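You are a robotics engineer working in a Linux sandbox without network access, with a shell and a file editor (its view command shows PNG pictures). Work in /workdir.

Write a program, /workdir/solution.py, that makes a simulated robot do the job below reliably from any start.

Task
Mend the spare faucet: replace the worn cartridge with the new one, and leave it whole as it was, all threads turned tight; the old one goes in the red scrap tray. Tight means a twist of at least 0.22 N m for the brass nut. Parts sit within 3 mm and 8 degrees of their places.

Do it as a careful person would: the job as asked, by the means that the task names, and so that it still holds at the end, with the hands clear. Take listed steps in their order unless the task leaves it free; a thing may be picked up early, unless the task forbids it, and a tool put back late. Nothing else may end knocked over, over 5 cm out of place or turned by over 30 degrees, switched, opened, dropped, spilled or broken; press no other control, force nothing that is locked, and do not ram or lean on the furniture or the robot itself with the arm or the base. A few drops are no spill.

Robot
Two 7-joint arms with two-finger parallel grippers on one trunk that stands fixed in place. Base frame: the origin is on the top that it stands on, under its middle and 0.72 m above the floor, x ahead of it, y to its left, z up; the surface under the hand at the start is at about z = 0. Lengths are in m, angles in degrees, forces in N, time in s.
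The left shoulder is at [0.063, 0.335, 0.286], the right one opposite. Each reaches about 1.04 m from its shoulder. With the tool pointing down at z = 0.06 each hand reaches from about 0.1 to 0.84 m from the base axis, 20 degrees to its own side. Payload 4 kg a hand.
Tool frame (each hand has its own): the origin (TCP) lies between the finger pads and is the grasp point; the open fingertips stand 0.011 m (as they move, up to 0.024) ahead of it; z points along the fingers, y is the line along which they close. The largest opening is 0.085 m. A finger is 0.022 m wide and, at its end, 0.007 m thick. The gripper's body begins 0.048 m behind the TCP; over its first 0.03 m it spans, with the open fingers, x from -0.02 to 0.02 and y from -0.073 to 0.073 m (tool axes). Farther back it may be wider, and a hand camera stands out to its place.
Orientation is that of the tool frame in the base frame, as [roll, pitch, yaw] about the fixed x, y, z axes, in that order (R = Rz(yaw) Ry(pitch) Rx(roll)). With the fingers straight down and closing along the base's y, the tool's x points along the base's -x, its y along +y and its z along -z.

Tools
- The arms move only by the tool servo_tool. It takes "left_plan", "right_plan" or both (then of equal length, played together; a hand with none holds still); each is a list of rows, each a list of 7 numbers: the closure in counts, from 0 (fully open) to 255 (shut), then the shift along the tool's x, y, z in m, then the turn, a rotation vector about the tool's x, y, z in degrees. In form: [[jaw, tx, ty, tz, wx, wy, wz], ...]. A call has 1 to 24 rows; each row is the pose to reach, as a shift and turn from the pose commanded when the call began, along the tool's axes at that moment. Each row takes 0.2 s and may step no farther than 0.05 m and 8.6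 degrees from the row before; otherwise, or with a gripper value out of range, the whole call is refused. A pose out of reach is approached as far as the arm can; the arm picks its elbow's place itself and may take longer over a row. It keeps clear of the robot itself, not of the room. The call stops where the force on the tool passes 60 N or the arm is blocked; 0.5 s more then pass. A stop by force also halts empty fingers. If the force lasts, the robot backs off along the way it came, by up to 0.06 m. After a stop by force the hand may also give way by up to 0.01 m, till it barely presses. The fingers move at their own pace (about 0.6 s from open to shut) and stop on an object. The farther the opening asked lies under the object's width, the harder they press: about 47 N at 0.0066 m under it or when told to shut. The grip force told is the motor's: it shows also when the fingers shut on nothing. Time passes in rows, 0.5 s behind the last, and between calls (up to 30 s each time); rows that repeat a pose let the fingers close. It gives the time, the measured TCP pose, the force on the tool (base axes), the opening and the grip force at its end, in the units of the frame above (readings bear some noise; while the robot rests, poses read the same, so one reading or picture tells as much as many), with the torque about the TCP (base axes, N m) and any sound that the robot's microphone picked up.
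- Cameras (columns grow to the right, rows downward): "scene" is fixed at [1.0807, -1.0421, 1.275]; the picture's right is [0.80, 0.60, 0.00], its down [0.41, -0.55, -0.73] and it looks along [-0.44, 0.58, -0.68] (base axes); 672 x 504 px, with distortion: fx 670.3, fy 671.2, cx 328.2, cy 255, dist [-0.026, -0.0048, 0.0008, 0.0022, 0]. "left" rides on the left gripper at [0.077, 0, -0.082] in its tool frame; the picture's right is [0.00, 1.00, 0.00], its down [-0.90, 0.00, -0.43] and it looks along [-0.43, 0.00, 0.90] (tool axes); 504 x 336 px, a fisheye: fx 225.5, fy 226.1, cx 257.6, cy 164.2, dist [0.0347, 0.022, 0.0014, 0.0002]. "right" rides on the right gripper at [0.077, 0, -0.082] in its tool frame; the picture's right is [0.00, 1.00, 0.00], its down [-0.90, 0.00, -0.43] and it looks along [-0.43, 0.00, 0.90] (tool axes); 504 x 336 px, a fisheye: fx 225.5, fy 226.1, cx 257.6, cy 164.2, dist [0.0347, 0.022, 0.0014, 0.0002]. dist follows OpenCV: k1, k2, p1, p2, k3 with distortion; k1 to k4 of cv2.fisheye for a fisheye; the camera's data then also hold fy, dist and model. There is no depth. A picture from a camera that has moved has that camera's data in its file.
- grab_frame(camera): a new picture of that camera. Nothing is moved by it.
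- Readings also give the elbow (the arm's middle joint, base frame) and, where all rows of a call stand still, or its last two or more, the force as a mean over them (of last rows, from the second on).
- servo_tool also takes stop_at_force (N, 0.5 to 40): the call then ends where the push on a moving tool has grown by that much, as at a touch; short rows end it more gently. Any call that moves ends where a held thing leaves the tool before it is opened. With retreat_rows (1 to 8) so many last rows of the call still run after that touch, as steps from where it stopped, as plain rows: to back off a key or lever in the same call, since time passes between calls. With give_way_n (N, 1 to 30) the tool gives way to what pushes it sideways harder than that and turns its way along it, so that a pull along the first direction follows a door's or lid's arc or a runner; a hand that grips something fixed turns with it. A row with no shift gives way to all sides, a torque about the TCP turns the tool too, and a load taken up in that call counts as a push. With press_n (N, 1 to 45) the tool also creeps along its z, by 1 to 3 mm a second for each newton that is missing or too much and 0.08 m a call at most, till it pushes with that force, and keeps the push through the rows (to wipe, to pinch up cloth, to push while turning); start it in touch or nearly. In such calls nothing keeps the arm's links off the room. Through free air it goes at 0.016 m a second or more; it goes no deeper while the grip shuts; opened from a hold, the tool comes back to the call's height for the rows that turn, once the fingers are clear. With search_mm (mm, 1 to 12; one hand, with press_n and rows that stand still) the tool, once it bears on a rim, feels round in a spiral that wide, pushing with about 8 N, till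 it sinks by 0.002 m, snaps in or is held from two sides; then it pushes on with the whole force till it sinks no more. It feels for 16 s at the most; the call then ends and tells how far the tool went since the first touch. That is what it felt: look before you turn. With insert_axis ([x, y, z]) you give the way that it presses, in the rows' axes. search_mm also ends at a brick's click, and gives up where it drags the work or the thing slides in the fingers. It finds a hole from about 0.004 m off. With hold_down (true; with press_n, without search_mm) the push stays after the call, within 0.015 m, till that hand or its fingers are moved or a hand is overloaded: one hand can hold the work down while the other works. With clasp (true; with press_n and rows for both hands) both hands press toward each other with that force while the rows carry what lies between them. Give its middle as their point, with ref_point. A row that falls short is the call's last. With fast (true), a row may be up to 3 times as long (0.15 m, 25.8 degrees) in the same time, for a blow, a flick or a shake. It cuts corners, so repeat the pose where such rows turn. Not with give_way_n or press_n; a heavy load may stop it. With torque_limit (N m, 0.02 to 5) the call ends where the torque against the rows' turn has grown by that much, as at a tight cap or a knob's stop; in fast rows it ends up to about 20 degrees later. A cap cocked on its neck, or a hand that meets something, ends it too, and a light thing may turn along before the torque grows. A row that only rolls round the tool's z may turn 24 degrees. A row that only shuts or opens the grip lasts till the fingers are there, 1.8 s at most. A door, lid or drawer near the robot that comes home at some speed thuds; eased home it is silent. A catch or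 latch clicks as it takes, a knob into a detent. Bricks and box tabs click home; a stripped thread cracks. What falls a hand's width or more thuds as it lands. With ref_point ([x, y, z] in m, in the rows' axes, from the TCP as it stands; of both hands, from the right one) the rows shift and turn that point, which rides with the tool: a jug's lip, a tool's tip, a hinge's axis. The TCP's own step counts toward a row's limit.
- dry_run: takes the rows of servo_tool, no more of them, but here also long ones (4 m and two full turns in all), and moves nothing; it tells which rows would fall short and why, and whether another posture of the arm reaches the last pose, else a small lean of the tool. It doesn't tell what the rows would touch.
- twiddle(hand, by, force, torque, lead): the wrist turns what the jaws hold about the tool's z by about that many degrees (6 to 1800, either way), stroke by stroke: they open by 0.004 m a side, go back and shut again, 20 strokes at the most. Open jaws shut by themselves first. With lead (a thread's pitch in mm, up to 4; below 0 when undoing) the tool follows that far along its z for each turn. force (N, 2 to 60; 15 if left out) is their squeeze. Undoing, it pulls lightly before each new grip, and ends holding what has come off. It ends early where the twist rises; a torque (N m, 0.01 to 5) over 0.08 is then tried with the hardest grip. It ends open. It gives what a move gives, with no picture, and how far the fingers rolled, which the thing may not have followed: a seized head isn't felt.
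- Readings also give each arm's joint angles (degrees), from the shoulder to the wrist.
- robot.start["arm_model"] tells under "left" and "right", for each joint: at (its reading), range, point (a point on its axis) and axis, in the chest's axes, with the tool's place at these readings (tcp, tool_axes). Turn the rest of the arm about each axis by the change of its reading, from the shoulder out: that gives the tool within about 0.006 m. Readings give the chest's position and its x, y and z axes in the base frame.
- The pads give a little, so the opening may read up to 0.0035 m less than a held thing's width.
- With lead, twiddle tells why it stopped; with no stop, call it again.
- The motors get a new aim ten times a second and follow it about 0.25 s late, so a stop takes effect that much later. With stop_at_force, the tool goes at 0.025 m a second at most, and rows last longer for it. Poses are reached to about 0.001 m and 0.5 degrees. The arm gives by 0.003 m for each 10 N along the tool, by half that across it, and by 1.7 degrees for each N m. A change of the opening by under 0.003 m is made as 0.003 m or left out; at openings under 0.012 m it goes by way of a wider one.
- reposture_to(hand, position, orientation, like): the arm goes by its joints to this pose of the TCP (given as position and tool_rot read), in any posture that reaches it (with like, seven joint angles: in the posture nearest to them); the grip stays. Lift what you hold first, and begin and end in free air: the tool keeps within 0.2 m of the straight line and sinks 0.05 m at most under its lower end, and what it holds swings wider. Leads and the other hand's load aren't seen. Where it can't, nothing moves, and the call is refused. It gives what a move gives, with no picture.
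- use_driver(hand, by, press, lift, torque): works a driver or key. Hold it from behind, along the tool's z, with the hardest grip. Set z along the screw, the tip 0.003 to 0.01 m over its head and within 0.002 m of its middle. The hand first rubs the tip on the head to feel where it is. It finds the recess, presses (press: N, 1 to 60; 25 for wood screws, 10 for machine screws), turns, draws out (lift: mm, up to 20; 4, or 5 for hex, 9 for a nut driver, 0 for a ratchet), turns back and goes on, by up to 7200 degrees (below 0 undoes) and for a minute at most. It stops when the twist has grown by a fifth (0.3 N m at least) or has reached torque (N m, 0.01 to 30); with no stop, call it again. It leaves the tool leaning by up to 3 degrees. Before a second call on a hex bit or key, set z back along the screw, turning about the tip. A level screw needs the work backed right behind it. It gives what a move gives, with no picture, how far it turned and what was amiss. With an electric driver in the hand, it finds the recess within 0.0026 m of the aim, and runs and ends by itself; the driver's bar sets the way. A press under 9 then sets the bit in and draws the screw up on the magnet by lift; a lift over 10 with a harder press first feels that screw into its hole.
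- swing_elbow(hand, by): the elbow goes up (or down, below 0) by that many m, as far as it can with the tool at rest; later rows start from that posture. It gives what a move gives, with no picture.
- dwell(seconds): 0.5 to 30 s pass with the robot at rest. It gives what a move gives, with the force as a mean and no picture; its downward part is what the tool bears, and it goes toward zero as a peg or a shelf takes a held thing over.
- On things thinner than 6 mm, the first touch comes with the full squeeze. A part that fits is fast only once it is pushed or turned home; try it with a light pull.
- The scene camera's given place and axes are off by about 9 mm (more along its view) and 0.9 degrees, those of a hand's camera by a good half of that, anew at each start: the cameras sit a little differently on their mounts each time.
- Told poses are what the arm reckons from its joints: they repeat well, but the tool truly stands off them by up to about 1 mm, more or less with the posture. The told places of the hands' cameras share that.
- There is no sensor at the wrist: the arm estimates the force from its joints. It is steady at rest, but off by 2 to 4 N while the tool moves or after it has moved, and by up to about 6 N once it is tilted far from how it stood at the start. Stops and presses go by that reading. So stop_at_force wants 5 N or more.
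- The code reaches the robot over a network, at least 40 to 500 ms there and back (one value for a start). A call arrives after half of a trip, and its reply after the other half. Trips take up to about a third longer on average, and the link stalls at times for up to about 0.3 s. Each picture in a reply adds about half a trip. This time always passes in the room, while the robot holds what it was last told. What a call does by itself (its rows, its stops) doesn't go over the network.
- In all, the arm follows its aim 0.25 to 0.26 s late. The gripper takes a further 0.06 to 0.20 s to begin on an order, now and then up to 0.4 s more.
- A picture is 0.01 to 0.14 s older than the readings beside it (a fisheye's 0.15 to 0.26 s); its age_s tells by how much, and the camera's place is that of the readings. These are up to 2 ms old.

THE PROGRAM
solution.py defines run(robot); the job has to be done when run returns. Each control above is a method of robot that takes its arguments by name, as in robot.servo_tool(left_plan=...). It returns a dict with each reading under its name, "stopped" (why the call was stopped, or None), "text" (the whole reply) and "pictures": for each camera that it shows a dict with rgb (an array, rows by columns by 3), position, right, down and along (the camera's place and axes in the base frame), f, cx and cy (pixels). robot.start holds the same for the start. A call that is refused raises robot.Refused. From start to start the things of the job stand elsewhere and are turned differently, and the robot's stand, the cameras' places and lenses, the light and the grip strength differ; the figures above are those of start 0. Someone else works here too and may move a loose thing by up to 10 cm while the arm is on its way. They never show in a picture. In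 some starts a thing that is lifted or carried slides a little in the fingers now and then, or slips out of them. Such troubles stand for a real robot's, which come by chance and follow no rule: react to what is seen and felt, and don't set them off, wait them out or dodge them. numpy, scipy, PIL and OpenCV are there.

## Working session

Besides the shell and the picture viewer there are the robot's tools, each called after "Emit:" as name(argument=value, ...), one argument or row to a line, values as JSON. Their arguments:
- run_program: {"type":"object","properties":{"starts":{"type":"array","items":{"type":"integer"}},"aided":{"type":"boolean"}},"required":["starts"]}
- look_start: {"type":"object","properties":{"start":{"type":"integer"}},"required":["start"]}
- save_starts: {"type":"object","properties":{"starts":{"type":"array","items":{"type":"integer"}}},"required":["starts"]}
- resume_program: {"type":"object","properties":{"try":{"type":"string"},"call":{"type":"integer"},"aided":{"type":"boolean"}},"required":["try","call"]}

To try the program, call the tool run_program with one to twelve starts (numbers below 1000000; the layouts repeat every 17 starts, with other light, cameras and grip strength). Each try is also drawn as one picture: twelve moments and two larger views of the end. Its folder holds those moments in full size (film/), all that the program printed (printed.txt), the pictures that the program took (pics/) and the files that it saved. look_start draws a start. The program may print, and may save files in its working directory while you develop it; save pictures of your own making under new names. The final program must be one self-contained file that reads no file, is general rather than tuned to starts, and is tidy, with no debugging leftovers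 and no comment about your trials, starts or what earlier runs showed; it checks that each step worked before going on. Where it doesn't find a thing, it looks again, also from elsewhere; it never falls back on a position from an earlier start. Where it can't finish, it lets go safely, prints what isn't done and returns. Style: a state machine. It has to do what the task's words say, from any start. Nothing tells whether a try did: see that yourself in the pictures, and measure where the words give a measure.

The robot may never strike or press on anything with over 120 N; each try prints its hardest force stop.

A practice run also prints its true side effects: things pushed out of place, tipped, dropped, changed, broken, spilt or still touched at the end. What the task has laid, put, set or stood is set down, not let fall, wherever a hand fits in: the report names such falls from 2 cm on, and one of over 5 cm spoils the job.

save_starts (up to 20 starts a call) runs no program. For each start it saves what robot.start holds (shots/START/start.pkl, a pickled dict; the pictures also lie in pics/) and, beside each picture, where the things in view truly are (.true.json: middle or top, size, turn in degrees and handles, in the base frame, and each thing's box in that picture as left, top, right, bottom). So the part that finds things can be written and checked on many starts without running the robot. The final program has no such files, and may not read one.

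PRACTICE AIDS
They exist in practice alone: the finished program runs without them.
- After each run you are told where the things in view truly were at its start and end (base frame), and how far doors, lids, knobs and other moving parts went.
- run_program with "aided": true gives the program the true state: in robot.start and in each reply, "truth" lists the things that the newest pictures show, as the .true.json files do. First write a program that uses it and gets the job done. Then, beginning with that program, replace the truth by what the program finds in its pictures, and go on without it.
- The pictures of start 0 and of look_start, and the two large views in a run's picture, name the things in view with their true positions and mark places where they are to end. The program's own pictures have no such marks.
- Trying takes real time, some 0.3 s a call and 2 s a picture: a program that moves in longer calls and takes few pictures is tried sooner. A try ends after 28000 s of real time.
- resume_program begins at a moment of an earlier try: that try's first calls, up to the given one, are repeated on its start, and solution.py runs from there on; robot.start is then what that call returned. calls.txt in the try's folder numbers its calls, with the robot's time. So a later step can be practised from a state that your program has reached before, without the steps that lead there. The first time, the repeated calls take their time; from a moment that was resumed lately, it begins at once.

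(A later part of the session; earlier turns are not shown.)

```bash
cd /workdir && cat dev/src/90_job.py
```

```text
# ---------------------------------------------------------------- the job

MOST_TROUBLES = 8
MOST_REGRIPS = 5
HOLD_FORCE = 38
TIGHT = 0.55        # N m; the reading is rough, so this is well over the 0.22 that counts as tight
THREAD = 0.0045     # the nut is this much higher when it is free
ADVANCE = 0.0015 * STROKE / 360
STROKE_OPENING = 0.052
OVER_FAUCET = 0.225
PECKS = [(0, 0, 0)] + [(*(0.0012 * direction(a))[:2], turn) for a, turn in
                       ((0, 3), (180, -3), (90, -3), (270, 3), (45, 6), (225, -6), (135, 0), (315, 0))]


class Job:
    """The state machine. Each state is a method that returns the next state; most go back to decide."""

    def __init__(self, robot):
        self.link = Link(robot)
        self.worker, self.holder = arms = [Arm(self.link, side) for side in ("left", "right")]
        self.room = Room(arms)
        self.eyes = Eyes(self.link, self.room)
        self.planner = Planner(self.room)
        self.to_remove = [HANDLE, DOME, NUT, WORN]
        self.to_place = [WORN, NEW, NUT, DOME, HANDLE]
        self.unsure = set()     # things that have to be looked for
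        self.tops = {}          # for each seat, the height at which its part was first felt
        self.hold = None        # while the board is held: the pose that the holder came from
        self.goal = None        # where the part in the hand is going
        self.regrips = 0
        self.troubles = 0

    def run(self):
        state = self.decide
        while state:
            try:
                state = state()
            except Trouble as trouble:
                print(f"{state.__name__}: {trouble}")
                self.troubles += 1
                state = self.recover if self.troubles < MOST_TROUBLES else self.give_up

    def decide(self):
        if not self.eyes.mounts:
            return self.survey
        if self.hold is not None and (self.unsure or self.strays or not self.to_remove):
            return self.release_board
        if self.unsure:
            return self.look_again
        if self.carrier:
            is_due = not self.to_remove and self.carrier.held.part is self.to_place[0]
            return self.deliver if is_due else self.put_by
        if self.strays:
            return self.fetch
        if self.to_remove:
            return self.take_off if self.hold is not None else self.hold_board
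        if self.to_place:
            return self.check_seat if self.to_place[0] in self.room.mounted else self.fetch
        return self.check_result

    @property
    def carrier(self):
        return next((arm for arm in self.room.arms if arm.held), None)

    @property
    def strays(self):
        """The parts that have fallen and do not stand on the bare table."""
        poses = {part: self.room.things.get(part.name, UPRIGHT) for part in (NUT, DOME, HANDLE)}
        return [part for part, pose in poses.items()
                if part not in self.room.mounted and (tilt_of(pose) > 5 or pose[2, 3] > 0.003)]

    # ---- getting ready

    def survey(self):
        self.eyes.survey()
        faucet = place_of(self.room.things["faucet"])
        far, near = sorted(self.room.arms, key=lambda arm: -flat_distance(arm.shoulder, faucet))
        ready = [arm for arm in (far, near) if self.eyes.calibrate(self.use(arm))]
        if not ready:
            raise Trouble("the faucet cannot be measured")
        self.worker = max(reversed(ready), key=self.planner.fitness)
        self.holder = self.room.other(self.worker)
        if self.worker is far:
            self.unsure.add("faucet")
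        return self.decide

    def look_again(self):
        name = min(self.unsure)
        last, middle = self.room.things[name], self.room.middle(name)
        places = [place for place in middle + SEARCH_ROUND
                  if np.linalg.norm(self.room.bare_spots - place, axis=1).min() < 0.15]
        if not (self.eyes.study(self.use(self.looker(name, middle)), name)
                or any(self.eyes.seek(self.use(self.looker(name, place)), name, place) for place in places)):
            self.room.put(name, last)
            raise Trouble(f"the {name} is not found")
        self.unsure.remove(name)
        return self.decide

    def hold_board(self):
        holder = self.holder
        self.use(self.worker)
        self.hover_over_faucet(self.upright_pose())
        chosen = self.planner.first_with_route(holder, self.planner.holds(holder), lambda poses: poses[1])
        if chosen is None:
            raise Trouble("the board cannot be held")
        pose, entry = chosen
        holder.open_wide()
        self.room.travel(holder, entry)
        self.hold = entry
        self.expect(self.worker, "faucet", 0.004)
        holder.glide(raised(pose, 0.03))
        holder.glide(raised(pose, 0.008))
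        if not holder.touch(pose[2, 3] - 0.012, 8) or abs(holder.height - pose[2, 3]) > 0.006:
            raise Trouble("the fingers did not land on the board")
        holder.hold_down(HOLD_FORCE)
        return self.decide

    def release_board(self):
        if self.holder.height < self.hold[2, 3] - 0.06:
            self.holder.lift(0.035, 0.005)
        self.holder.glide(self.hold)
        self.hold = None
        self.use(self.worker)
        return self.decide

    # ---- taking apart

    def take_off(self):
        part = self.to_remove[0]
        if self.holder.push < HOLD_FORCE / 2:
            raise Trouble("the board is no longer held down")
        top = self.feel_top(part)
        self.worker.rise(OVER_FAUCET)
        if top is None:
            self.room.mounted.remove(self.to_remove.pop(0))
            self.note_fall(part, self.worker.place)
            raise Trouble(f"the {part.name} is not on the faucet")
        proud = top - self.tops.setdefault(part.seat, top)
        self.room.things[part.name][2, 3] = part.seat + proud
        return self.unscrew if part is NUT else self.pull_off

    def unscrew(self):
        worker, nut = self.worker, self.room.things["nut"]
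        azimuth = self.planner.stroke_azimuth(worker, yaw_of(nut), 60)
        self.reach_round_nut(azimuth)
        free = 0
        for _ in range(16):
            self.grip_flats(azimuth)
            worker.unhindered(worker.roll(-STROKE, advance=-ADVANCE, torque_limit=1.2))
            self.note_nut(ADVANCE)
            height = worker.height
            worker.lift(0.004, 0.002)
            free = free + 1 if worker.height - height > 0.002 else 0
            worker.lift(-0.004, 0.002)
            worker.set_jaws(STROKE_OPENING)
            if free == 2:
                worker.rise(OVER_FAUCET)
                return self.pull_off
            worker.unhindered(worker.roll(STROKE))
        raise Trouble("the nut does not come free")

    def pull_off(self):
        worker, part = self.worker, self.to_remove[0]
        pose = self.room.things[part.name]
        grasp = self.planner.grasp_to_pull(worker, part)
        self.hover_over_faucet(hover(part, pose, grasp))
        self.grip(worker, pose, grasp)
        height = worker.height
        for force in range(6, 14 if part is NUT else 46, 2):
            if worker.press(-force, rows=5)["stopped"] or worker.height > height + 0.012:
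                break
        self.check_grip(worker, grasp)
        if worker.height < height + 0.012 and part is not NUT:
            worker.lift(0.03, 0.03)
        if worker.height < height + 0.012:
            raise Trouble(f"the {part.name} does not come off")
        self.room.mounted.remove(self.to_remove.pop(0))
        self.lift_clear(worker, Held(part, grasp, True))
        return self.decide

    # ---- moving parts

    def fetch(self):
        part = (self.strays or self.to_place)[0]
        arm = self.use(self.picker(part))
        if not self.eyes.study(arm, part.name):
            self.unsure.add(part.name)
            raise Trouble(f"the {part.name} is not where it was")
        pose = self.room.things[part.name]
        is_true = part is WORN or (tilt_of(pose) < 3 and (part is not NEW or self.eyes.saw_key))
        grasp = self.planner.grasp_to_fetch(arm, part, is_true)
        self.room.travel(arm, hover(part, pose, grasp))
        self.expect(arm, part.name, 0.004)
        self.grip(arm, pose, grasp)
        self.lift_clear(arm, Held(part, grasp, is_true))
        return self.decide

    def put_by(self):
        return self.park if self.carrier.held.grasp.is_from_top else self.hand_over

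    def park(self):
        arm = self.use(self.carrier)
        self.set_down(arm, self.planner.parking_pose(arm, self.finisher(arm.held.part)))
        return self.decide

    def hand_over(self):
        """Pass a part that was picked up lying to the other hand, which takes it from the top."""
        giver = self.use(self.carrier)
        taker, part, given = self.room.other(giver), giver.held.part, giver.held.grasp
        pose, taken = self.planner.meeting(giver)
        self.room.travel(giver, pose @ given.pose)
        entry = backed_off(giver.pose @ inverse(given.pose) @ taken.pose)
        taker.set_jaws(taken.width + SPARE_OPENING)
        self.room.travel(taker, entry)
        taker.settle(entry)
        self.check_grip(giver, given)
        try:
            taker.unhindered(taker.reach_out(BACK_OFF, stop_at_force=12))
            taker.set_jaws(0)
            self.check_grip(taker, taken)
            giver.held, taker.held = None, Held(part, taken, False)
        finally:
            leaver, grasp = (taker, taken) if giver.held else (giver, given)
            leaver.set_jaws(grasp.width + SPARE_OPENING)
            leaver.reach_out(-BACK_OFF)
        self.check_grip(taker, taken)
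        return self.decide

    def deliver(self):
        arm = self.use(self.carrier)
        part, grasp = arm.held.part, arm.held.grasp
        self.goal = self.planner.goal_for(arm) if arm is self.finisher(part) else None
        if self.goal is not None and part is WORN:
            return self.scrap
        if self.goal is not None:
            self.hover_over_faucet(hover(part, self.goal, grasp))
            self.check_grip(arm, grasp)
            if self.regrips > 2 or self.eyes.sits_well(arm):
                return self.screw_on if part is NUT else self.push_in
        self.regrips += 1
        if self.regrips > MOST_REGRIPS:
            self.regrips = 0
            arm.held.is_true = False
            raise Trouble(f"no grasp brings the {part.name} to its place")
        return self.put_by

    def scrap(self):
        arm = self.carrier
        self.room.travel(arm, raised(hover(WORN, self.goal, arm.held.grasp), 0.03))
        self.expect(arm, "red tray", 0.015)
        self.set_down(arm, self.goal)
        self.to_place.remove(WORN)
        self.regrips = 0
        self.unsure.add("faucet")
        return self.decide

    # ---- putting together

    def push_in(self):
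        worker = self.worker
        part, grasp = worker.held.part, worker.held.grasp
        for x, y, turn in PECKS:
            pose = self.goal @ standing(x, y, 0, turn)
            home = (pose @ grasp.pose)[2, 3]
            worker.settle(raised(pose @ grasp.pose, part.lift - 0.008))
            self.link.sounds = ""
            worker.touch(home - 0.004, 8)
            for force in (15, 22, 28):
                self.check_grip(worker, grasp)
                if "snap" not in self.link.sounds:
                    worker.press(force)
            is_in = "snap" in self.link.sounds or worker.height < home + 0.008
            worker.ease_off()
            self.check_grip(worker, grasp)
            if is_in:
                self.leave_on_faucet()
                return self.decide
            worker.rise(home + part.lift)
            if not self.eyes.sits_well(worker):
                break
        worker.held.is_true = False
        self.unsure.add("faucet")
        raise Trouble(f"the {part.name} does not go in")

    def screw_on(self):
        worker, grasp = self.worker, self.worker.held.grasp
        start = self.goal @ grasp.pose
        for x, y, _ in PECKS:
            worker.settle(raised(nudged(start, (x, y, 0, 0, 0, 0)), NUT.lift - 0.008))
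            worker.touch(start[2, 3], 7)
            self.check_grip(worker, grasp)
            if worker.height < start[2, 3] + 0.015:
                break
            worker.rise(start[2, 3] + NUT.lift)
        else:
            worker.held.is_true = False
            self.unsure.add("faucet")
            raise Trouble("the nut does not go on")
        worker.roll(STROKE, advance=ADVANCE, torque_limit=TIGHT, press_n=6)
        self.goal = standing(*self.goal[:2, 3], NUT.seat + THREAD, yaw_of(worker.pose @ inverse(grasp.pose)))
        worker.ease_off()
        self.leave_on_faucet()
        return self.tighten

    def tighten(self):
        worker = self.worker
        azimuth = self.planner.stroke_azimuth(worker, yaw_of(self.room.things["nut"]), 60) + STROKE
        self.reach_round_nut(azimuth)
        for _ in range(15):
            self.grip_flats(azimuth)
            is_tight = (worker.roll(STROKE, advance=ADVANCE, torque_limit=TIGHT)["stopped"]
                        and worker.roll(20, 2, torque_limit=TIGHT)["stopped"])
            self.check_grip(worker, NUT_FLATS)
            self.note_nut(-ADVANCE)
            worker.set_jaws(STROKE_OPENING)
            if is_tight:
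                worker.rise(OVER_FAUCET)
                self.room.things["nut"][2, 3] = NUT.seat
                return self.check_seat
            worker.unhindered(worker.roll(wrap(yaw_of(worker.pose) - azimuth)))
        self.to_remove.append(NUT)
        raise Trouble("the nut does not take the thread")

    def check_seat(self):
        """Feel whether the part just fitted is as low as it was, and press it home where it is not."""
        worker, part = self.worker, self.to_place[0]
        if part is NUT and self.room.things["nut"][2, 3] > NUT.seat:
            return self.tighten
        top = self.feel_top(part)
        for force in () if part is NUT or top is None else (30, 38, 45):
            if top > self.tops[part.seat] + 0.0006:
                worker.press(force)
                worker.lift(0.004 + force * GIVE)
                worker.touch(worker.height - 0.01)
                top = worker.height
        worker.rise(OVER_FAUCET)
        if top is None or abs(top - self.tops[part.seat]) > 0.0012:
            self.to_remove.append(part)
            raise Trouble(f"the {part.name} is not on its seat")
        self.to_place.pop(0)
        self.regrips = 0
        return self.decide

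    # ---- ending

    def check_result(self):
        for name in ("red tray", WORN.name):
            if not self.eyes.study(self.use(self.looker(name, self.room.middle(name))), name):
                self.unsure.add(name)
                raise Trouble(f"the {name} is not where it was")
        if not lies_within(self.room.things["red tray"], SHELVES["red tray"], self.room.middle(WORN.name)):
            self.to_place.append(WORN)
            raise Trouble("the worn cartridge is not in the red tray")
        return self.finish

    def finish(self):
        for arm in self.room.arms:
            self.withdraw(arm)
        print("The faucet is mended.")

    def recover(self):
        """Get the hands out of touch, and find out whether a part has left them."""
        self.link.call("dwell", seconds=1.0)
        if self.carrier:
            self.check_load(self.carrier)
        for arm in self.room.arms:
            if arm.height < OVER_FAUCET - 0.005 and not (arm is self.holder and self.hold is not None):
                arm.ease_off()
                if not arm.held:
                    arm.set_jaws(min(max(arm.width + SPARE_OPENING, arm.opening), WIDEST))
                arm.rise(min(arm.height + 0.07, OVER_FAUCET))
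        return self.decide if self.hold is None else self.release_board

    def give_up(self):
        """Put down what is held, take the hands away, and tell what is left to do."""
        steps = [self.recover, lambda: self.hold is None or self.release_board(),
                 lambda: self.carrier and self.put_by()(), lambda: self.carrier and self.park()]
        for step in steps + [lambda arm=arm: self.withdraw(arm) for arm in self.room.arms]:
            try:
                step()
            except Trouble as trouble:
                print(trouble)
        undone = [f"take off the {part.name}" for part in self.to_remove]
        undone += ["scrap the worn cartridge" if part is WORN else f"fit the {part.name}" for part in self.to_place]
        print("Not done:", ", ".join(undone) or "the last check")

    # ---- which arm does what

    def withdraw(self, arm):
        if not arm.held:
            arm.open_wide()
        if np.linalg.norm(arm.place - place_of(rest_pose(arm))) > 0.01:
            self.room.travel(arm, rest_pose(arm))

    def use(self, arm):
        """Get the other arm out of this one's way, unless it holds the board."""
        if self.hold is None:
            self.withdraw(self.room.other(arm))
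        if not arm.held:
            arm.open_wide()
        return arm

    def first_able(self, is_able):
        """The worker, unless only the other arm can do something."""
        arms = [arm for arm in (self.worker, self.holder) if arm.side in self.eyes.mounts]
        return next(filter(is_able, arms), self.worker)

    def looker(self, name, place):
        return self.first_able(lambda arm: name == "faucet" or flat_distance(arm.shoulder, place) < 0.72)

    def finisher(self, part):
        """The arm that brings a part to its goal."""
        return self.first_able(lambda arm: part is not WORN or any(
            self.planner.can_take(arm, part, pose) for pose in self.planner.goals(part)))

    def picker(self, part):
        pose, finisher = self.room.things[part.name], self.finisher(part)
        if self.planner.can_take(finisher, part, pose):
            return finisher
        return self.first_able(lambda arm: self.planner.can_take(arm, part, pose))

    # ---- steps that several states share

    def expect(self, arm, name, tolerance):
        if arm.side in self.eyes.mounts and not self.eyes.confirm(arm, name, tolerance):
            self.unsure.add(name)
            raise Trouble(f"the {name} is not in its place")

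    def upright_pose(self):
        """The worker's pose straight over the faucet."""
        azimuth = self.planner.stroke_azimuth(self.worker, 0, 30) + STROKE / 2
        return pointing_down(place_of(self.room.things["faucet"]) + OVER_FAUCET * UP, azimuth)

    def hover_over_faucet(self, pose):
        self.room.travel(self.use(self.worker), pose)
        self.expect(self.worker, "faucet", 0.003)

    def feel_top(self, part):
        """The tool's height with the fingertips on top of a part on the faucet; None if it is not felt."""
        worker, (top, opening) = self.worker, part.top
        self.hover_over_faucet(self.upright_pose())
        worker.set_jaws(opening)
        worker.settle(self.upright_pose())
        return worker.height if worker.touch(part.seat + top + fingertip_reach(opening) - 0.005) else None

    def reach_round_nut(self, azimuth):
        pose = pointing_down(place_of(self.room.things["nut"] @ NUT_FLATS.pose), azimuth)
        self.hover_over_faucet(raised(pose, OVER_FAUCET - pose[2, 3]))
        self.worker.set_jaws(STROKE_OPENING)
        self.descend(self.worker, pose)

    def grip_flats(self, azimuth):
        """Grip the nut across the two flats nearest to an azimuth."""
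        worker, nut = self.worker, self.room.things["nut"]
        for turn in (0, 30, 15, -15):
            worker.settle(pointing_down(place_of(nut @ NUT_FLATS.pose), azimuth + wrap(yaw_of(nut) + turn - azimuth, 60)))
            worker.set_jaws(0)
            if worker.width < NUT_FLATS.width + 0.0025:
                break
            worker.set_jaws(STROKE_OPENING)
        self.check_grip(worker, NUT_FLATS)

    def note_nut(self, rise):
        """After a stroke: the nut has turned with the hand and followed its thread."""
        x, y, z = place_of(self.room.things["nut"])
        height = np.clip(z + rise, NUT.seat + ADVANCE, NUT.seat + THREAD)
        self.room.things["nut"] = standing(x, y, height, yaw_of(self.worker.pose))

    @staticmethod
    def descend(arm, pose):
        """Bring the open jaws down round a part."""
        arm.settle(raised(pose, min(arm.height - pose[2, 3], 0.04)))
        if not arm.touch(pose[2, 3], 10):
            arm.settle(pose)
        elif arm.height > pose[2, 3] + 0.004:
            raise Trouble("the fingers met something on their way down")
        else:
            arm.lift(0.002)

    def grip(self, arm, pose, grasp):
        arm.set_jaws(grasp.width + SPARE_OPENING)
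        self.descend(arm, pose @ grasp.pose)
        arm.set_jaws(0)
        self.check_grip(arm, grasp)

    @staticmethod
    def check_grip(arm, grasp):
        if abs(arm.width - grasp.width) > 0.003:
            raise Trouble(f"the jaws are {arm.width * 1000:.1f} mm apart, not {grasp.width * 1000:.1f} mm")

    def check_load(self, arm):
        """Note a part that has shifted in the jaws or left them; it may have fallen back onto the faucet."""
        part, grasp = arm.held.part, arm.held.grasp
        arm.set_jaws(0)
        if abs(arm.width - grasp.width) <= 0.003:
            return
        is_over_faucet = flat_distance(arm.place, self.room.middle("faucet")) < 0.04
        if arm.width > 0.004 and not (is_over_faucet and arm.height < 0.2):
            arm.held = Held(part, replace(grasp, width=arm.width), False)
            return
        arm.held, arm.opening = None, min(grasp.width + SPARE_OPENING, WIDEST)
        if is_over_faucet:
            self.room.things[part.name] = standing(*self.room.seat(part)[:3, 3], yaw_of(arm.pose @ inverse(grasp.pose)))
            self.room.mounted.append(part)
            self.to_remove.insert(0, part)
        else:
            self.note_fall(part, arm.place)

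    def note_fall(self, part, place):
        self.room.things[part.name] = standing(*place[:2])
        self.unsure.add(part.name)

    def lift_clear(self, arm, held):
        arm.held = held
        arm.rise(hover(held.part, self.room.things.pop(held.part.name), held.grasp)[2, 3])
        self.check_grip(arm, held.grasp)

    def let_go(self, arm, pose):
        """Open the jaws, leaving the part at a pose, and rise."""
        part, grasp = arm.held.part, arm.held.grasp
        arm.set_jaws(grasp.width + SPARE_OPENING)
        arm.held = None
        self.room.put(part.name, pose)
        arm.rise(hover(part, pose, grasp)[2, 3])

    def leave_on_faucet(self):
        self.room.mounted.append(self.worker.held.part)
        self.let_go(self.worker, self.goal)

    def set_down(self, arm, pose):
        part, grasp = arm.held.part, arm.held.grasp
        tool = pose @ grasp.pose
        self.room.travel(arm, hover(part, pose, grasp))
        arm.glide(raised(tool, 0.025 if arm.held.is_true else 0.045))
        if not arm.touch(tool[2, 3] - 0.012, 6):
            raise Trouble(f"nothing is felt under the {part.name}")
        self.check_grip(arm, grasp)
        self.let_go(arm, pose)
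        arm.open_wide()
        self.expect(arm, part.name, 0.008)


def run(robot):
    Job(robot).run()
```

```bash
cd /workdir && cat dev/src/00_head.py dev/src/10_geometry.py dev/src/15_solids.py dev/src/18_hand.py dev/src/20_things.py
```

```text
"""Replace the cartridge of the spare faucet.

One arm works from above while the other holds the faucet's board down.
The program is a state machine; see Job.
"""
from dataclasses import dataclass, replace
from functools import cache
from itertools import product

import cv2
import numpy as np
from scipy.spatial import ConvexHull
from scipy.spatial.transform import Rotation


class Trouble(Exception):
    """A step did not work out."""


class Refusal(Trouble):
    """The robot turned a call down and did not move."""


# ---------------------------------------------------------------- geometry

UP = np.array([0.0, 0.0, 1.0])


def wrap(angle, period=360.0):
    return (angle + period / 2) % period - period / 2


def heading(vector):
    return float(np.degrees(np.arctan2(vector[1], vector[0])))


def direction(azimuth):
    a = np.radians(azimuth)
    return np.array([np.cos(a), np.sin(a), 0.0])


def flat_distance(a, b):
    return float(np.hypot(a[0] - b[0], a[1] - b[1]))


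def frame(shift=(0, 0, 0), turn=(0, 0, 0)):
    """The 4 x 4 transform of a shift and a rotation vector in degrees."""
    T = np.eye(4)
    T[:3, :3] = cv2.Rodrigues(np.radians(np.asarray(turn, float)))[0]
    T[:3, 3] = shift
    return T


def standing(x, y, z=0.0, yaw=0.0):
    return frame((x, y, z), (0, 0, yaw))


def inverse(T):
    result = np.eye(4)
    result[:3, :3] = T[:3, :3].T
    result[:3, 3] = -T[:3, :3].T @ T[:3, 3]
    return result


def apply(T, points):
    return np.asarray(points) @ T[:3, :3].T + T[:3, 3]


def place_of(T):
    return T[:3, 3].copy()


def yaw_of(T):
    return heading(T[:2, 0])


def tilt_of(T):
    return float(np.degrees(np.arccos(np.clip(T[2, 2], -1, 1))))


def turn_of(T):
    return Rotation.from_matrix(T[:3, :3]).as_rotvec(degrees=True)


def raised(T, height):
    return frame((0, 0, height)) @ T


def pointing_down(place, azimuth, lean=(0, 0, 0)):
    """A tool pose with the fingers down and the camera on the side of the azimuth."""
    return frame(place, lean) @ frame(turn=(0, 0, azimuth)) @ np.diag([1.0, -1.0, -1.0, 1.0])


# ---------------------------------------------------------------- solids and their edges

def circle(radius, z, count=32, start=0.0):
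    return np.array([radius * direction(a) + z * UP for a in start + np.arange(count) * 360 / count])


def turned(*profile, count=32):
    """The corners of a round piece with these (radius, height) along its side."""
    return np.concatenate([circle(radius, z, count) for radius, z in profile])


def cuboid(xs, ys, zs):
    return np.array(list(product(xs, ys, zs)))


class Solid:
    """A convex piece of a thing, with the colour that sets it off, if any, and how well its edges show (0 to 1)."""

    def __init__(self, corners, colour=None, spacing=0.003, shows=1.0):
        self.corners, self.colour, self.shows = corners, colour, shows
        hull = ConvexHull(corners)
        self.planes = np.unique(hull.equations.round(6), axis=0)
        marks = []
        for face, k in product(range(len(hull.simplices)), range(3)):
            normals = hull.equations[[face, hull.neighbors[face, k]], :3]
            if hull.neighbors[face, k] > face and normals[0] @ normals[1] < 0.9999:
                a, b = corners[np.delete(hull.simplices[face], k)]
                count = int(np.ceil(np.linalg.norm(b - a) / spacing))
                marks += [(a + (b - a) * (i + 0.5) / count, (b - a) / count, *normals) for i in range(count)]
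        self.marks = np.array(marks)

    def edges(self, eye):
        """Points on the edges that face an eye, with their steps along the edge, the way out, and which are outline."""
        points, steps, first, second = self.marks.transpose(1, 0, 2)
        front = [np.sum((eye - points) * normals, axis=1) > 0 for normals in (first, second)]
        outline = front[0] != front[1]
        crease = front[0] & front[1] & (np.sum(first * second, axis=1) < 0.6)
        shown = outline | crease
        return points[shown], steps[shown], (first + second)[shown], outline[shown]

    def hides(self, points, eye):
        near = points @ self.planes[:, :3].T + self.planes[:, 3] + 0.0002
        far = self.planes[:, :3] @ eye + self.planes[:, 3]
        crossing = near / (near - far + 1e-12)
        enters = np.where((near > 0) & (far < 0), crossing, 0).max(axis=1)
        leaves = np.where((near < 0) & (far > 0), crossing, 1).min(axis=1)
        return (enters < leaves) & ~np.any((near > 0) & (far > 0), axis=1)


class Rim(Solid):
    """The edge of a level face or of a hole."""

    def __init__(self, radius, z, count=32, start=0.0):
        super().__init__(np.r_[circle(radius, z, count, start), circle(radius, z + 0.0001, count, start)])

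    def hides(self, points, eye):
        return np.zeros(len(points), bool)


# ---------------------------------------------------------------- the hand's shape

WIDEST = 0.085
HALF_PAD = 0.011


def beads(start, end, radius, count):
    """Spheres (x, y, z, radius) along a line."""
    return np.c_[np.linspace(start, end, count), np.full(count, radius)]


def moved_spheres(T, spheres):
    return np.c_[apply(T, spheres[:, :3]), spheres[:, 3]]


def sphere_gap(spheres, others):
    """The smallest gap between two sets of spheres; the first may be a stack of sets."""
    apart = np.linalg.norm(spheres[..., None, :3] - others[:, :3], axis=-1) - spheres[..., 3:] - others[:, 3]
    return apart.min(axis=(-2, -1))


def fingertip_reach(opening):
    return 0.0225 - 0.0115 * (opening / WIDEST) ** 3


def hand_spheres(opening):
    """Spheres that cover the hand and its camera, in the tool frame."""
    half, tip = opening / 2, fingertip_reach(opening)
    spheres = [(0, 0, -0.07, 0.03), (0, 0, -0.11, 0.042), (-0.045, 0, -0.092, 0.026),
               (0.084, 0, -0.09, 0.02), (0.055, 0, -0.107, 0.014)]
    spheres += [(0, 0, z, 0.046) for z in (-0.15, -0.19, -0.23, -0.27)]
    for side in (1, -1):
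        spheres += [(0, side * (half + 0.002), tip - 0.011, 0.012), (0, side * (half + 0.004), tip - 0.03, 0.014),
                    (0, side * (half + 0.012), tip - 0.048, 0.019), (0, side * (0.036 + half / 2), -0.068, 0.021),
                    (0.062, side * 0.026, -0.152, 0.024)]
    return np.array(spheres)


def finger_corners(opening):
    """The fingers as their own camera sees them: convex bodies in the tool frame."""
    half, tip = opening / 2, fingertip_reach(opening)
    pad = cuboid((-0.012, 0.012), (half - 0.0008, half + 0.009), (tip - 0.04, tip + 0.001))
    knuckle = np.r_[cuboid((-0.014, 0.014), (half + 0.003, half + 0.019), (tip - 0.018, tip - 0.04)),
                    cuboid((-0.02, 0.02), (half + 0.002, half + 0.02), (tip - 0.048,))]
    link = np.r_[cuboid((-0.02, 0.02), (half + 0.002, half + 0.03), (tip - 0.046,)),
                 cuboid((-0.02, 0.02), (0.006, 0.085), (-0.058,))]
    palm = cuboid((-0.03, 0.024), (-0.05, 0.05), (-0.05, -0.058))
    return [palm] + [body * (1, side, 1) for body in (pad, knuckle, link) for side in (1, -1)]


def sphere_corners(spheres):
    ball = turned((0, -1.05), (0.75, -0.75), (1.08, 0), (0.75, 0.75), (0, 1.05), count=8)
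    return [centre + radius * ball for centre, radius in zip(spheres[:, :3], spheres[:, 3])]


# ---------------------------------------------------------------- the things
# Each has its origin under its middle (faucet and handle: under the column's axis).
# Spout, lever and the leaflet's face point along -y; the cartridge's key points along +x.

BOARD_TOP = 0.034
TRAY_FLOOR = 0.004
LEAFLET_SHEET = frame((0, -0.0965, 0), (60, 0, 0))


def block(centre, size, placed=np.eye(4)):
    """An obstacle: a box as (pose, half sizes, rounding)."""
    return placed @ frame(centre), np.array(size) / 2, 0.0


def rod(start, end, radius):
    """An obstacle: a rod with round ends, in the same form as a block."""
    axis = np.subtract(end, start, dtype=float)
    T = frame(np.add(start, end) / 2)
    T[:3, :3] = Rotation.align_vectors([axis], [UP])[0].as_matrix()
    return T, np.array([0, 0, np.linalg.norm(axis) / 2]), radius


def walls(length, width, height):
    return [block((side * length / 2, 0, height / 2), (0.004, width, height)) for side in (1, -1)] + \
           [block((0, side * width / 2, height / 2), (length, 0.004, height)) for side in (1, -1)]


BULK = {
    "faucet": [block((0, -0.04, BOARD_TOP / 2), (0.16, 0.2, BOARD_TOP)), rod((0, 0, 0.03), (0, 0, 0.11), 0.027),
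               rod((0, 0, 0.072), (0, -0.117, 0.092), 0.014)],
    "handle": [block((0, 0, 0.015), (0.04, 0.04, 0.03)), block((0, -0.05, 0.028), (0.02, 0.085, 0.014))],
    "dome": [block((0, 0, 0.011), (0.046, 0.046, 0.022))],
    "nut": [block((0, 0, 0.011), (0.038, 0.038, 0.022))],
    "new cartridge": [rod((0, 0, 0.018), (0, 0, 0.064), 0.018)],
    "worn cartridge": [rod((0, 0, 0.018), (0, 0, 0.064), 0.018)],
    "white tray": walls(0.098, 0.098, 0.012),
    "red tray": walls(0.148, 0.118, 0.035),
    "leaflet": [block((0, 0.153, -0.004), (0.43, 0.31, 0.016), LEAFLET_SHEET), block((0, 0.04, 0.06), (0.42, 0.12, 0.12))],
}

# Surfaces above the table that a part can lie on: middle, half sizes, height.
SHELVES = {"faucet": ((0, -0.04), (0.08, 0.1), BOARD_TOP), "red tray": ((0, 0), (0.075, 0.06), TRAY_FLOOR),
           "white tray": ((0, 0), (0.05, 0.05), TRAY_FLOOR)}


def lies_within(pose, shelf, places):
    return np.all(np.abs(apply(inverse(pose), places)[..., :2] - shelf[0]) < shelf[1], axis=-1)


def cartridge(colour, shows):
    """Barrel, neck, stem and key."""
    return [Solid(turned((0.017, 0.003), (0.017, 0.0378)), colour),
            Solid(turned((0.0122, 0.0378), (0.0122, 0.0585)), shows=shows),
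            Solid(cuboid((-0.0048, 0.0048), (-0.0048, 0.0048), (0.0585, 0.0828)), shows=shows),
            Solid(cuboid((0.016, 0.019), (-0.003, 0.003), (0.0035, 0.0335)), shows=shows)]


# Upright chrome mirrors the table, so such walls hide what is behind them but show no edges.
HUB_WALL = Solid(turned((0.021, 0), (0.021, 0.023)), shows=0)
LEVER = Solid(np.r_[cuboid((-0.009, 0.009), (-0.018,), (0.0215, 0.0265)), cuboid((-0.009, 0.009), (-0.09,), (0.029, 0.034))])
SHAPES = {
    "faucet": [Solid(cuboid((-0.08, 0.08), (-0.14, 0.06), (0, BOARD_TOP)), "wood", 0.006),
               Solid(turned((0.0305, BOARD_TOP), (0.0305, 0.039))),
               Solid(turned((0.0255, BOARD_TOP), (0.0255, 0.132)), shows=0),
               Solid(apply(frame((0, 0, 0.0715), (80, 0, 0)), turned((0.0115, 0), (0.0115, 0.1275), count=16)))],
    "handle": [HUB_WALL, Rim(0.0188, 0.0275), LEVER],
    "dome": [Solid(turned((0.025, 0), (0.025, 0.013)), shows=0),
             Solid(turned((0.0232, 0.019), (0.015, 0.0235))), Rim(0.0115, 0.0235)],
    "nut": [Solid(turned((0.02, 0), (0.02, 0.01)), "brass"),
            Solid(np.r_[circle(0.0207, 0.01, 6, 30), circle(0.0207, 0.0228, 6, 30)], "brass"),
            Rim(0.0207, 0.0228, 6, 30), Rim(0.013, 0.0228), Rim(0.02, 0), Rim(0.013, 0)],
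    "new cartridge": cartridge("blue", 0.3),
    "worn cartridge": cartridge(None, 1.0),
    "red tray": [Solid(cuboid((-0.075, 0.075), (-0.06, 0.06), (0, 0.035)), "red", 0.006)],
}


def corners_of(shape):
    return np.concatenate([solid.corners for solid in shape])


class Attitude:
    """A way in which a part can come to rest: how it looks then, and its poses on a level spot at the origin."""

    def __init__(self, shape, turn, yaws):
        self.shape = shape
        corners = apply(turn, corners_of(shape))
        middle = (corners.min(axis=0) + corners.max(axis=0)) / 2
        self.poses = [standing(0, 0, 0, yaw) @ frame((*-middle[:2], -corners[:, 2].min())) @ turn for yaw in yaws]


UPRIGHT, UPTURNED, LYING = frame(), frame(turn=(180, 0, 0)), frame(turn=(0, -90, 0))
ANY_YAW, SIXTH_TURN = range(0, 360, 10), range(0, 60, 15)
LYING_HANDLE = [Solid(turned((0.021, 0), (0.021, 0.024), (0.018, 0.028))), LEVER]
ROUND_STEM = turned((0.0056, 0.0585), (0.0056, 0.0828), count=12)
ATTITUDES = {
    "handle": [Attitude(SHAPES["handle"], UPRIGHT, ANY_YAW),
               Attitude([HUB_WALL, Rim(0.021, 0), Rim(0.0075, 0, 4, 45), LEVER], frame(turn=(184, 0, 0)), ANY_YAW)]
              + [Attitude(LYING_HANDLE, LYING @ standing(0, 0, 0, roll), ANY_YAW) for roll in (-7.5, 187.5)],
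    "dome": [Attitude(SHAPES["dome"], UPRIGHT, (0,)), Attitude([Rim(0.025, 0), Rim(0.0115, 0.022)], UPTURNED, (0,)),
             Attitude([Solid(turned((0.025, 0), (0.025, 0.013), (0.015, 0.023)))], LYING, ANY_YAW)],
    "nut": [Attitude(SHAPES["nut"], turn, yaws)
            for turn, yaws in ((UPRIGHT, SIXTH_TURN), (UPTURNED, SIXTH_TURN), (frame(turn=(0, -97, 0)), ANY_YAW))],
}
ATTITUDES.update({name: [Attitude(SHAPES[name], UPRIGHT, range(0, 360, 30)),
                         Attitude(SHAPES[name][:2] + [Solid(ROUND_STEM, shows=SHAPES[name][2].shows)], LYING, ANY_YAW)]
                  for name in ("worn cartridge", "new cartridge")})


def shape_of(name, pose):
    if name not in ATTITUDES:
        return SHAPES[name]
    return max(ATTITUDES[name], key=lambda attitude: attitude.poses[0][2, :3] @ pose[2, :3]).shape


@dataclass(frozen=True, eq=False)
class Grasp:
    pose: np.ndarray    # of the tool, in the part's frame
    width: float        # between the jaws
    lean: float         # of the hand, toward the camera's side

    @property
    def is_from_top(self):
        return self.pose[2, 2] < -0.65


ALL_ROUND = range(0, 360, 30)
LEANS = (0, 10, -10, 20, -20, -32, 32, -45)


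def grasps(tip, width, azimuths=ALL_ROUND, leans=LEANS, axes=UPRIGHT):
    """Grasps from above in these axes, with the pads on the z axis and the fingertips at this height."""
    result = []
    for lean, azimuth in product(leans, azimuths):
        middle = tip + HALF_PAD * np.abs(direction(lean)).sum()
        pad = pointing_down((0, 0, middle), azimuth, lean * direction(azimuth + 90))
        result.append(Grasp(axes @ pad @ frame((0, 0, HALF_PAD - fingertip_reach(width))), width, lean))
    return result


def side_grasps(height, width):
    """Grasps for a round part that lies on its side, at this height on its axis."""
    return grasps(-0.012, width, (0, 180), LEANS, raised(inverse(LYING), height))


def foot_grasps(depth, width, azimuths=ALL_ROUND):
    """Grasps for an upturned part that reach this far past its foot."""
    return grasps(-depth, width, azimuths, LEANS[:5], UPTURNED)


@dataclass(frozen=True, eq=False)
class Part:
    """A part of the faucet."""
    name: str
    seat: float         # height of its foot when it is home
    top: tuple          # where its top is felt: height above its foot, and the jaws' opening
    lift: float         # from its seat to where it is clear of the faucet
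    pull: float         # the force that it may take to pull it off
    spheres: tuple      # cover it while it is carried
    grasps: list        # to take it off or move it
    guides: list        # to put it in
    rescues: list       # to pick it up when it has fallen over


HUB_GRASPS = (grasps(0.002, 0.042, (75, 90, 105, -75, -90, -105)) + grasps(0.002, 0.042, (60, 120), (0, 20, 32))
              + grasps(0.002, 0.042, (-60, -120), (0, -20, -32, -45)))
LEVER_GRASPS = [grasp for y, side in product((-0.05, -0.07), (90, -90)) for grasp in grasps(
    -0.008, 0.005, (90, 270), LEANS[:5], frame((0, y, 0.022 - 0.105 * y), (-6, 0, 0)) @ frame(turn=(0, side, 0)))]
HANDLE = Part("handle", 0.156, (0.028, 0.0), 0.042, 30,
              ((0, 0, 0.01, 0.026), (0, -0.035, 0.022, 0.016), (0, -0.06, 0.024, 0.016), (0, -0.083, 0.026, 0.016)),
              HUB_GRASPS, HUB_GRASPS, LEVER_GRASPS + foot_grasps(0.016, 0.042, (-25, 0, 25, 155, 180, 205)))
DOME_GRASPS = grasps(0.002, 0.05)
DOME = Part("dome", 0.132, (0.022, 0.026), 0.06, 22, ((0, 0, 0.012, 0.028),),
            DOME_GRASPS, DOME_GRASPS, side_grasps(0.004, 0.05) + foot_grasps(0.018, 0.05))
NUT_GRASPS = grasps(0.0055, 0.0405, range(30, 360, 60))
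NUT = Part("nut", 0.124, (0.022, 0.029), 0.068, 0, ((0, 0, 0.012, 0.025),),
           NUT_GRASPS, NUT_GRASPS, side_grasps(0.004, 0.0405) + foot_grasps(0.018, 0.0405))
NUT_FLATS, = grasps(0.0125, 0.0356, (0,), (0,))
NECK_GRASPS = grasps(0.046, 0.024)
STEM_GRASPS = grasps(0.0625, 0.01, range(0, 360, 90), LEANS[:7])
BARREL_GRASPS = side_grasps(0.016, 0.035)
CARTRIDGE = 0.088, (0.082, 0.0), 0.064, 22, ((0, 0, 0.01, 0.022), (0, 0, 0.035, 0.02), (0, 0, 0.07, 0.012)), NECK_GRASPS
WORN = Part("worn cartridge", *CARTRIDGE, NECK_GRASPS + BARREL_GRASPS, BARREL_GRASPS)
NEW = Part("new cartridge", *CARTRIDGE, STEM_GRASPS, BARREL_GRASPS)
PARTS = {part.name: part for part in (HANDLE, DOME, NUT, WORN, NEW)}
```

```bash
cd /workdir && cat dev/src/50_arm.py dev/src/60_room.py
```

```text
# ---------------------------------------------------------------- the arms

UPPER_ARM, FOREARM, HAND = 0.4208, 0.3143, 0.3095
JOINT_SIGNS = {"left": np.array([-1, 1, 1, 1, 1, 1, 1]), "right": np.array([1, 1, -1, 1, -1, 1, -1])}
JOINT_SWEEP = np.array([0.5, 0.5, 0.3, 0.4, 0.15, 0.25, 0.1])     # cm that the arm moves for a degree, roughly
JOINT_MARGIN = np.array([6, 6, 6, 2.5, 6, 3, 8])
STRAIGHTEST_ELBOW = 12.0
FLANGE = np.diag([-1.0, -1.0, 1.0])
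SHOULDER_TORQUE = 37.0
ARM_WEIGHTS = np.array([19.6, 20.0, 10.3])
GIVE = 0.0003
NO_LOAD = np.empty((0, 4))
MOST_ROWS = 24


def about_z(angle):
    c, s = np.cos(np.radians(angle)), np.sin(np.radians(angle))
    return np.array([[c, -s, 0], [s, c, 0], [0, 0, 1]])


def about_y(angle):
    c, s = np.cos(np.radians(angle)), np.sin(np.radians(angle))
    return np.array([[c, 0, s], [0, 1, 0], [-s, 0, c]])


@dataclass
class Held:
    part: Part
    grasp: Grasp
    is_true: bool       # the part sits in the jaws just as the grasp says


def load_of(part, grasp):
    """Spheres that cover a part, in the frame of the tool that holds it."""
    return moved_spheres(inverse(grasp.pose), np.array(part.spheres))


class Link:
    """Calls the robot and keeps its latest readings."""

    def __init__(self, robot):
        self.robot = robot
        self.reading = dict(robot.start)
        self.sounds = ""

    def call(self, tool, **arguments):
        try:
            reply = getattr(self.robot, tool)(**arguments)
        except self.robot.Refused as refusal:
            raise Refusal(f"{tool} was refused: {refusal}") from None
        self.reading.update(reply)
        self.sounds += str(reply.get("heard") or "")
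        return reply


class Arm:
    """Readings, kinematics and calls of one arm."""

    def __init__(self, link, side):
        self.link, self.side = link, side
        model = link.reading["arm_model"][side]
        self.shoulder = np.array([*model["point"][0][:2], model["point"][1][2]]) + link.reading["chest position"]
        self.outward = np.sign(self.shoulder[1])
        self.lowest = np.array(model["range"])[:, 0] + JOINT_MARGIN
        self.highest = np.array(model["range"])[:, 1] - JOINT_MARGIN
        self.lowest[3] = STRAIGHTEST_ELBOW
        self.opening = WIDEST
        self.held = None

    def read(self, name):
        return self.link.reading[f"{self.side}_{name}"]

    @property
    def pose(self):
        T = frame(self.read("position"))
        T[:3, :3] = Rotation.from_euler("xyz", self.read("tool_rot"), degrees=True).as_matrix()
        return T

    @property
    def height(self):
        return self.read("position")[2]

    @property
    def width(self):
        return self.read("grip_width")

    @property
    def push(self):
        """The force with which the tool bears down."""
        return self.read("wrist_force")[2]

    @property
    def place(self):
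        return np.array(self.read("position"))

    @property
    def load(self):
        return load_of(self.held.part, self.held.grasp) if self.held else NO_LOAD

    @property
    def joints(self):
        return np.array(self.read("joint angles")) * JOINT_SIGNS[self.side]

    def forward(self, joints):
        """The elbow, the wrist and the tool pose at these joint angles."""
        upper = about_z(joints[0]) @ about_y(joints[1])
        fore = upper @ about_z(joints[2]) @ about_y(joints[3])
        hand = fore @ about_z(joints[4]) @ about_y(joints[5]) @ about_z(joints[6])
        elbow = self.shoulder + UPPER_ARM * upper[:, 2]
        wrist = elbow + FOREARM * fore[:, 2]
        tool = np.eye(4)
        tool[:3, :3], tool[:3, 3] = hand @ FLANGE, wrist + HAND * hand[:, 2]
        return elbow, wrist, tool

    def posture(self, tool):
        """Joint angles that reach a pose with the elbow at its highest, or None."""
        reach = tool[:3, 3] - HAND * tool[:3, 2] - self.shoulder
        length = np.linalg.norm(reach)
        cosine = (length ** 2 - UPPER_ARM ** 2 - FOREARM ** 2) / (2 * UPPER_ARM * FOREARM)
        if abs(cosine) > 1:
            return None
        bend = np.arccos(cosine)
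        pitch = np.arccos(reach[2] / length) - np.arctan2(FOREARM * np.sin(bend), UPPER_ARM + FOREARM * cosine)
        M = (about_z(heading(reach)) @ about_y(np.degrees(pitch + bend))).T @ tool[:3, :3] @ FLANGE
        joints = np.degrees([np.radians(heading(reach)), pitch, 0, bend, np.arctan2(M[1, 2], M[0, 2]),
                             np.arccos(np.clip(M[2, 2], -1, 1)), np.arctan2(M[2, 1], -M[2, 0])])
        return joints if np.all(joints >= self.lowest) and np.all(joints <= self.highest) else None

    def within_reach(self, pose):
        """The pose, shifted toward the shoulder or away from it as far as the arm needs; None if that is no help."""
        away = pose[:3, 3] - self.shoulder
        way = direction(heading(away)) * np.sign(0.42 - np.hypot(*away[:2]))
        shifted = (frame(way * distance) @ pose for distance in np.arange(0, 0.2, 0.01))
        return next((T for T in shifted if self.posture(T) is not None), None)

    def strength(self, joints):
        """The upward pull that the shoulder has left beside the arm's own weight."""
        elbow, wrist, tool = self.forward(joints)
        elbow, wrist, tool = (flat_distance(point, self.shoulder) for point in (elbow, wrist, tool[:3, 3]))
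        return (SHOULDER_TORQUE - ARM_WEIGHTS @ (elbow, wrist, tool)) / tool

    def spheres(self, joints, opening=None, load=None):
        """Spheres that cover the arm beyond its shoulder, the hand and the load."""
        elbow, wrist, tool = self.forward(joints)
        hand = np.r_[hand_spheres(self.opening if opening is None else opening), self.load if load is None else load]
        return np.r_[beads(self.shoulder, elbow, 0.058, 8)[3:], [[*elbow, 0.07]], beads(elbow, wrist, 0.05, 7)[1:],
                     [[*wrist, 0.06]], moved_spheres(tool, hand)]

    def reposture(self, pose):
        """Go to a pose with all joints turning evenly; where the robot turns that down, glide along the same way."""
        angles = Rotation.from_matrix(pose[:3, :3]).as_euler("xyz", degrees=True)
        start, goal = self.joints, self.posture(pose)
        try:
            self.unhindered(self.link.call("reposture_to", hand=self.side, position=pose[:3, 3].tolist(),
                                           orientation=angles.tolist(), like=(goal * JOINT_SIGNS[self.side]).tolist()))
        except Refusal:
            for joints in np.linspace(start, goal, 2 + int(np.abs((goal - start) * JOINT_SWEEP).max() / 6))[1:]:
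                self.glide(self.forward(joints)[2])

    def unhindered(self, reply):
        if reply["stopped"]:
            raise Trouble(f"the {self.side} arm was stopped: {reply['stopped']}")

    def servo(self, rows, **options):
        """Play rows of (opening, pose in the frame of the tool as it stands)."""
        self.opening = rows[-1][0]
        plan = [[round(255 * (1 - opening / WIDEST)), *map(float, T[:3, 3]), *map(float, turn_of(T))]
                for opening, T in rows]
        return self.link.call("servo_tool", **{f"{self.side}_plan": plan}, **options)

    def glide(self, goal, step=0.025):
        """Go to a pose near by on a straight line, beginning and ending softly."""
        way = inverse(self.pose) @ goal
        count = max(np.linalg.norm(way[:3, 3]) / step, np.linalg.norm(turn_of(way)) / 8.0, 1)
        speeds = np.convolve(np.ones(min(int(np.ceil(count)), MOST_ROWS - 3)), (0.35, 0.35, 0.2, 0.1))
        shares = np.cumsum(speeds) / speeds.sum()
        self.unhindered(self.servo([(self.opening, frame(way[:3, 3] * s, turn_of(way) * s)) for s in shares]))

    def settle(self, goal):
        """Go to a pose near by and take out what is left over."""
        for _ in range(4):
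            miss = inverse(self.pose) @ goal
            if np.linalg.norm(miss[:3, 3]) < 0.0007 and np.linalg.norm(turn_of(miss)) < 0.45:
                return
            self.glide(goal, 0.01)

    def set_jaws(self, opening):
        self.servo([(opening, np.eye(4))] * 2)

    def open_wide(self):
        if self.opening < WIDEST:
            self.set_jaws(WIDEST)

    def lift(self, height, step=0.003, **options):
        """Move straight up (down below 0) from the pose last commanded."""
        count = int(np.clip(np.ceil(abs(height) / step), 1, MOST_ROWS))
        way = self.pose[2, :3] * height
        return self.servo([(self.opening, frame(way * (i + 1) / count)) for i in range(count)], **options)

    def roll(self, angle, step=12.0, advance=0.0, **options):
        """Turn about the fingers' axis; a positive angle screws in."""
        count = int(np.ceil(abs(angle) / step))
        shares = np.arange(1, count + 1) / count
        return self.servo([(self.opening, frame((0, 0, advance * s), (0, 0, angle * s))) for s in shares], **options)

    def touch(self, lowest, force=7):
        """Go straight down till the tool bears on something; False if it gets to the lowest height without."""
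        for _ in range(4):
            if self.height < lowest + 0.001:
                return False
            if self.lift(max(lowest - self.height, -0.07), stop_at_force=force)["stopped"]:
                return True
        raise Trouble(f"the {self.side} arm does not get down")

    def reach_out(self, distance, **options):
        """Move along the fingers."""
        shares = np.arange(1, 13) / 12
        return self.servo([(self.opening, frame((0, 0, distance * s))) for s in shares], **options)

    def press(self, force, rows=10, shift=(0, 0, 0), **options):
        """Push straight down with a force, or pull up with one below 0; the shift is along the base's axes."""
        axes = self.pose[:3, :3]
        return self.servo([(self.opening, frame(shift @ axes))] * rows, press_n=abs(force),
                          insert_axis=(-np.sign(force) * axes[2]).tolist(), **options)

    def hold_down(self, force):
        """Keep a push up, and give way to the side till there is no load that would make the work creep."""
        sideways = np.zeros(3)
        for _ in range(5):
            self.press(force, shift=sideways * GIVE, hold_down=True)
            sideways = np.array(self.read("wrist_force")) * (1, 1, 0)
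            if np.linalg.norm(sideways) < 2.5:
                return

    def ease_off(self):
        """Take back a push, so that the fingers can open without a jerk."""
        for _ in range(3):
            if self.push > 4:
                self.lift(self.push * GIVE)

    def rise(self, height):
        """Go straight up to a height."""
        if height > self.height + 0.001:
            self.glide(raised(self.pose, height - self.height), 0.012)


# ---------------------------------------------------------------- routes

CLEARANCE = 0.02
LEAST_CLEARANCE = 0.004
TRAVEL_HEIGHTS = (0.12, 0.17, 0.22, 0.27, 0.32, 0.38, 0.45)


class Room:
    """What stands in the way of the arms, and routes around it."""

    def __init__(self, arms):
        self.arms = arms
        self.things = {}
        self.mounted = [WORN, NUT, DOME, HANDLE]
        self.bare_spots, self.edge_distances = np.empty((0, 3)), np.empty(0)
        self.fixed = [block((0, 0, -0.5), (4, 4, 1)),
                      rod((0, 0, 0), (0, 0, 0.05), 0.05), block((-0.01, 0, 0.1), (0.15, 0.08, 0.04)),
                      rod((0, 0, 0.1), (-0.13, 0, 0.7), 0.025), rod((-0.13, 0, 0.7), (-0.11, 0, 0.88), 0.05)]
        self.fixed += [rod((*arm.shoulder[:2], 0), arm.shoulder, 0.058) for arm in arms]

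    def put(self, name, pose):
        """Note where a thing stands; the parts on the faucet go with it."""
        if name == "faucet":
            shift = pose @ inverse(self.things.get(name, pose))
            for part in self.mounted:
                self.things[part.name] = shift @ self.things.get(part.name, raised(pose, part.seat))
        self.things[name] = pose

    def floor(self, places):
        """The height of what a part would lie on at these places."""
        heights = np.zeros(len(places))
        for name, shelf in SHELVES.items():
            heights[lies_within(self.things[name], shelf, places)] = shelf[2]
        return heights

    def middle(self, name):
        """The point on the table under the middle of a part, or under the origin of another thing."""
        pose = self.things[name]
        corners = apply(pose, corners_of(shape_of(name, pose)) if name in PARTS else np.zeros((1, 3)))
        return (corners.min(axis=0) + corners.max(axis=0)) * (0.5, 0.5, 0)

    def seat(self, part):
        return raised(self.things["faucet"], part.seat)

    @property
    def stack(self):
        return ("faucet", *(part.name for part in self.mounted))

    def blocks(self, ignore=(), floor=-1.0):
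        """The obstacles that stand higher than a floor."""
        placed = [(pose @ T, half, radius) for name, pose in self.things.items() if name not in ignore
                  for T, half, radius in BULK[name]]
        return [(T, half, radius) for T, half, radius in self.fixed + placed
                if T[2, 3] + np.abs(T[2, :3]) @ half + radius > floor + 0.003]

    def other(self, arm):
        return self.arms[1 - self.arms.index(arm)]

    def other_spheres(self, arm):
        return self.other(arm).spheres(self.other(arm).joints)

    def gaps(self, spheres, others, ignore=(), floor=-1.0):
        """For sets of spheres (sets, spheres, 4), the gap of each set to each obstacle."""
        centres, radii = spheres[..., :3], spheres[..., 3]
        columns = []
        for T, half, radius in self.blocks(ignore, floor):
            beyond = np.abs((centres - T[:3, 3]) @ T[:3, :3]) - half
            distance = np.linalg.norm(np.maximum(beyond, 0), axis=-1) + np.minimum(beyond.max(axis=-1), 0)
            columns.append((distance - radius - radii).min(axis=1))
        return np.c_[np.transpose(columns), sphere_gap(spheres, others)]

    def gap_at(self, arm, pose, ignore=(), floor=0.0, opening=None, load=None, others=None):
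        """The smallest gap that the arm would have at a pose; -1 where it is out of reach."""
        joints = arm.posture(pose)
        if joints is None:
            return -1.0
        others = self.other_spheres(arm) if others is None else others
        return self.gaps(arm.spheres(joints, opening, load)[None], others, ignore, floor).min()

    def is_free(self, arm, postures):
        """Whether the arm keeps its distance from posture to posture, or at least that of the two ends."""
        path = np.concatenate([np.linspace(a, b, 2 + int(np.abs((b - a) * JOINT_SWEEP).max()))
                               for a, b in zip(postures, postures[1:])])
        gaps = self.gaps(np.array([arm.spheres(joints) for joints in path]), self.other_spheres(arm))
        needed = np.minimum(CLEARANCE, np.minimum(gaps[0], np.maximum(gaps[-1], LEAST_CLEARANCE))) - 0.003
        return bool(np.all(gaps >= needed))

    def route(self, arm, goal):
        """The most direct free way to a goal, as the poses to stop at; None if there is none."""
        if arm.posture(goal) is None:
            return None
        for vias in self.detours(arm, arm.pose, goal):
            stops = vias + [goal]
            if all(T is not None for T in vias) and self.is_free(arm, [arm.joints] + [arm.posture(T) for T in stops]):
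                return stops
        return None

    @staticmethod
    def detours(arm, start, goal):
        span = flat_distance(start[:3, 3], goal[:3, 3])
        if span < 0.06 or min(start[2, 3], goal[2, 3]) > 0.085:
            yield []
        ways = product(TRAVEL_HEIGHTS, (None, 0.0, 0.1, -0.1, 0.2, -0.2) if span > 0.1 else (None,))
        for z, bow in sorted(ways, key=lambda way: way[0] + (0 if way[1] is None else 0.02 + abs(way[1]))):
            ends = [arm.within_reach(raised(T, z - T[2, 3])) if z > T[2, 3] + 0.01 else T for T in (start, goal)]
            if any(T is None for T in ends):
                continue
            rise, descent = [[] if end is T else [end] for end, T in zip(ends, (start, goal))]
            if bow is None:
                yield rise + descent
                continue
            middle = (place_of(ends[0]) + place_of(ends[1])) / 2
            middle += bow * direction(heading(goal[:3, 3] - start[:3, 3]) + 90)
            for like in ends:
                yield rise + [arm.within_reach(frame(middle - place_of(like)) @ like)] + descent

    def travel(self, arm, goal):
        stops = self.route(arm, goal)
        if stops is None:
            raise Trouble(f"the {arm.side} arm has no free way")
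        for pose in stops:
            arm.reposture(pose)
```

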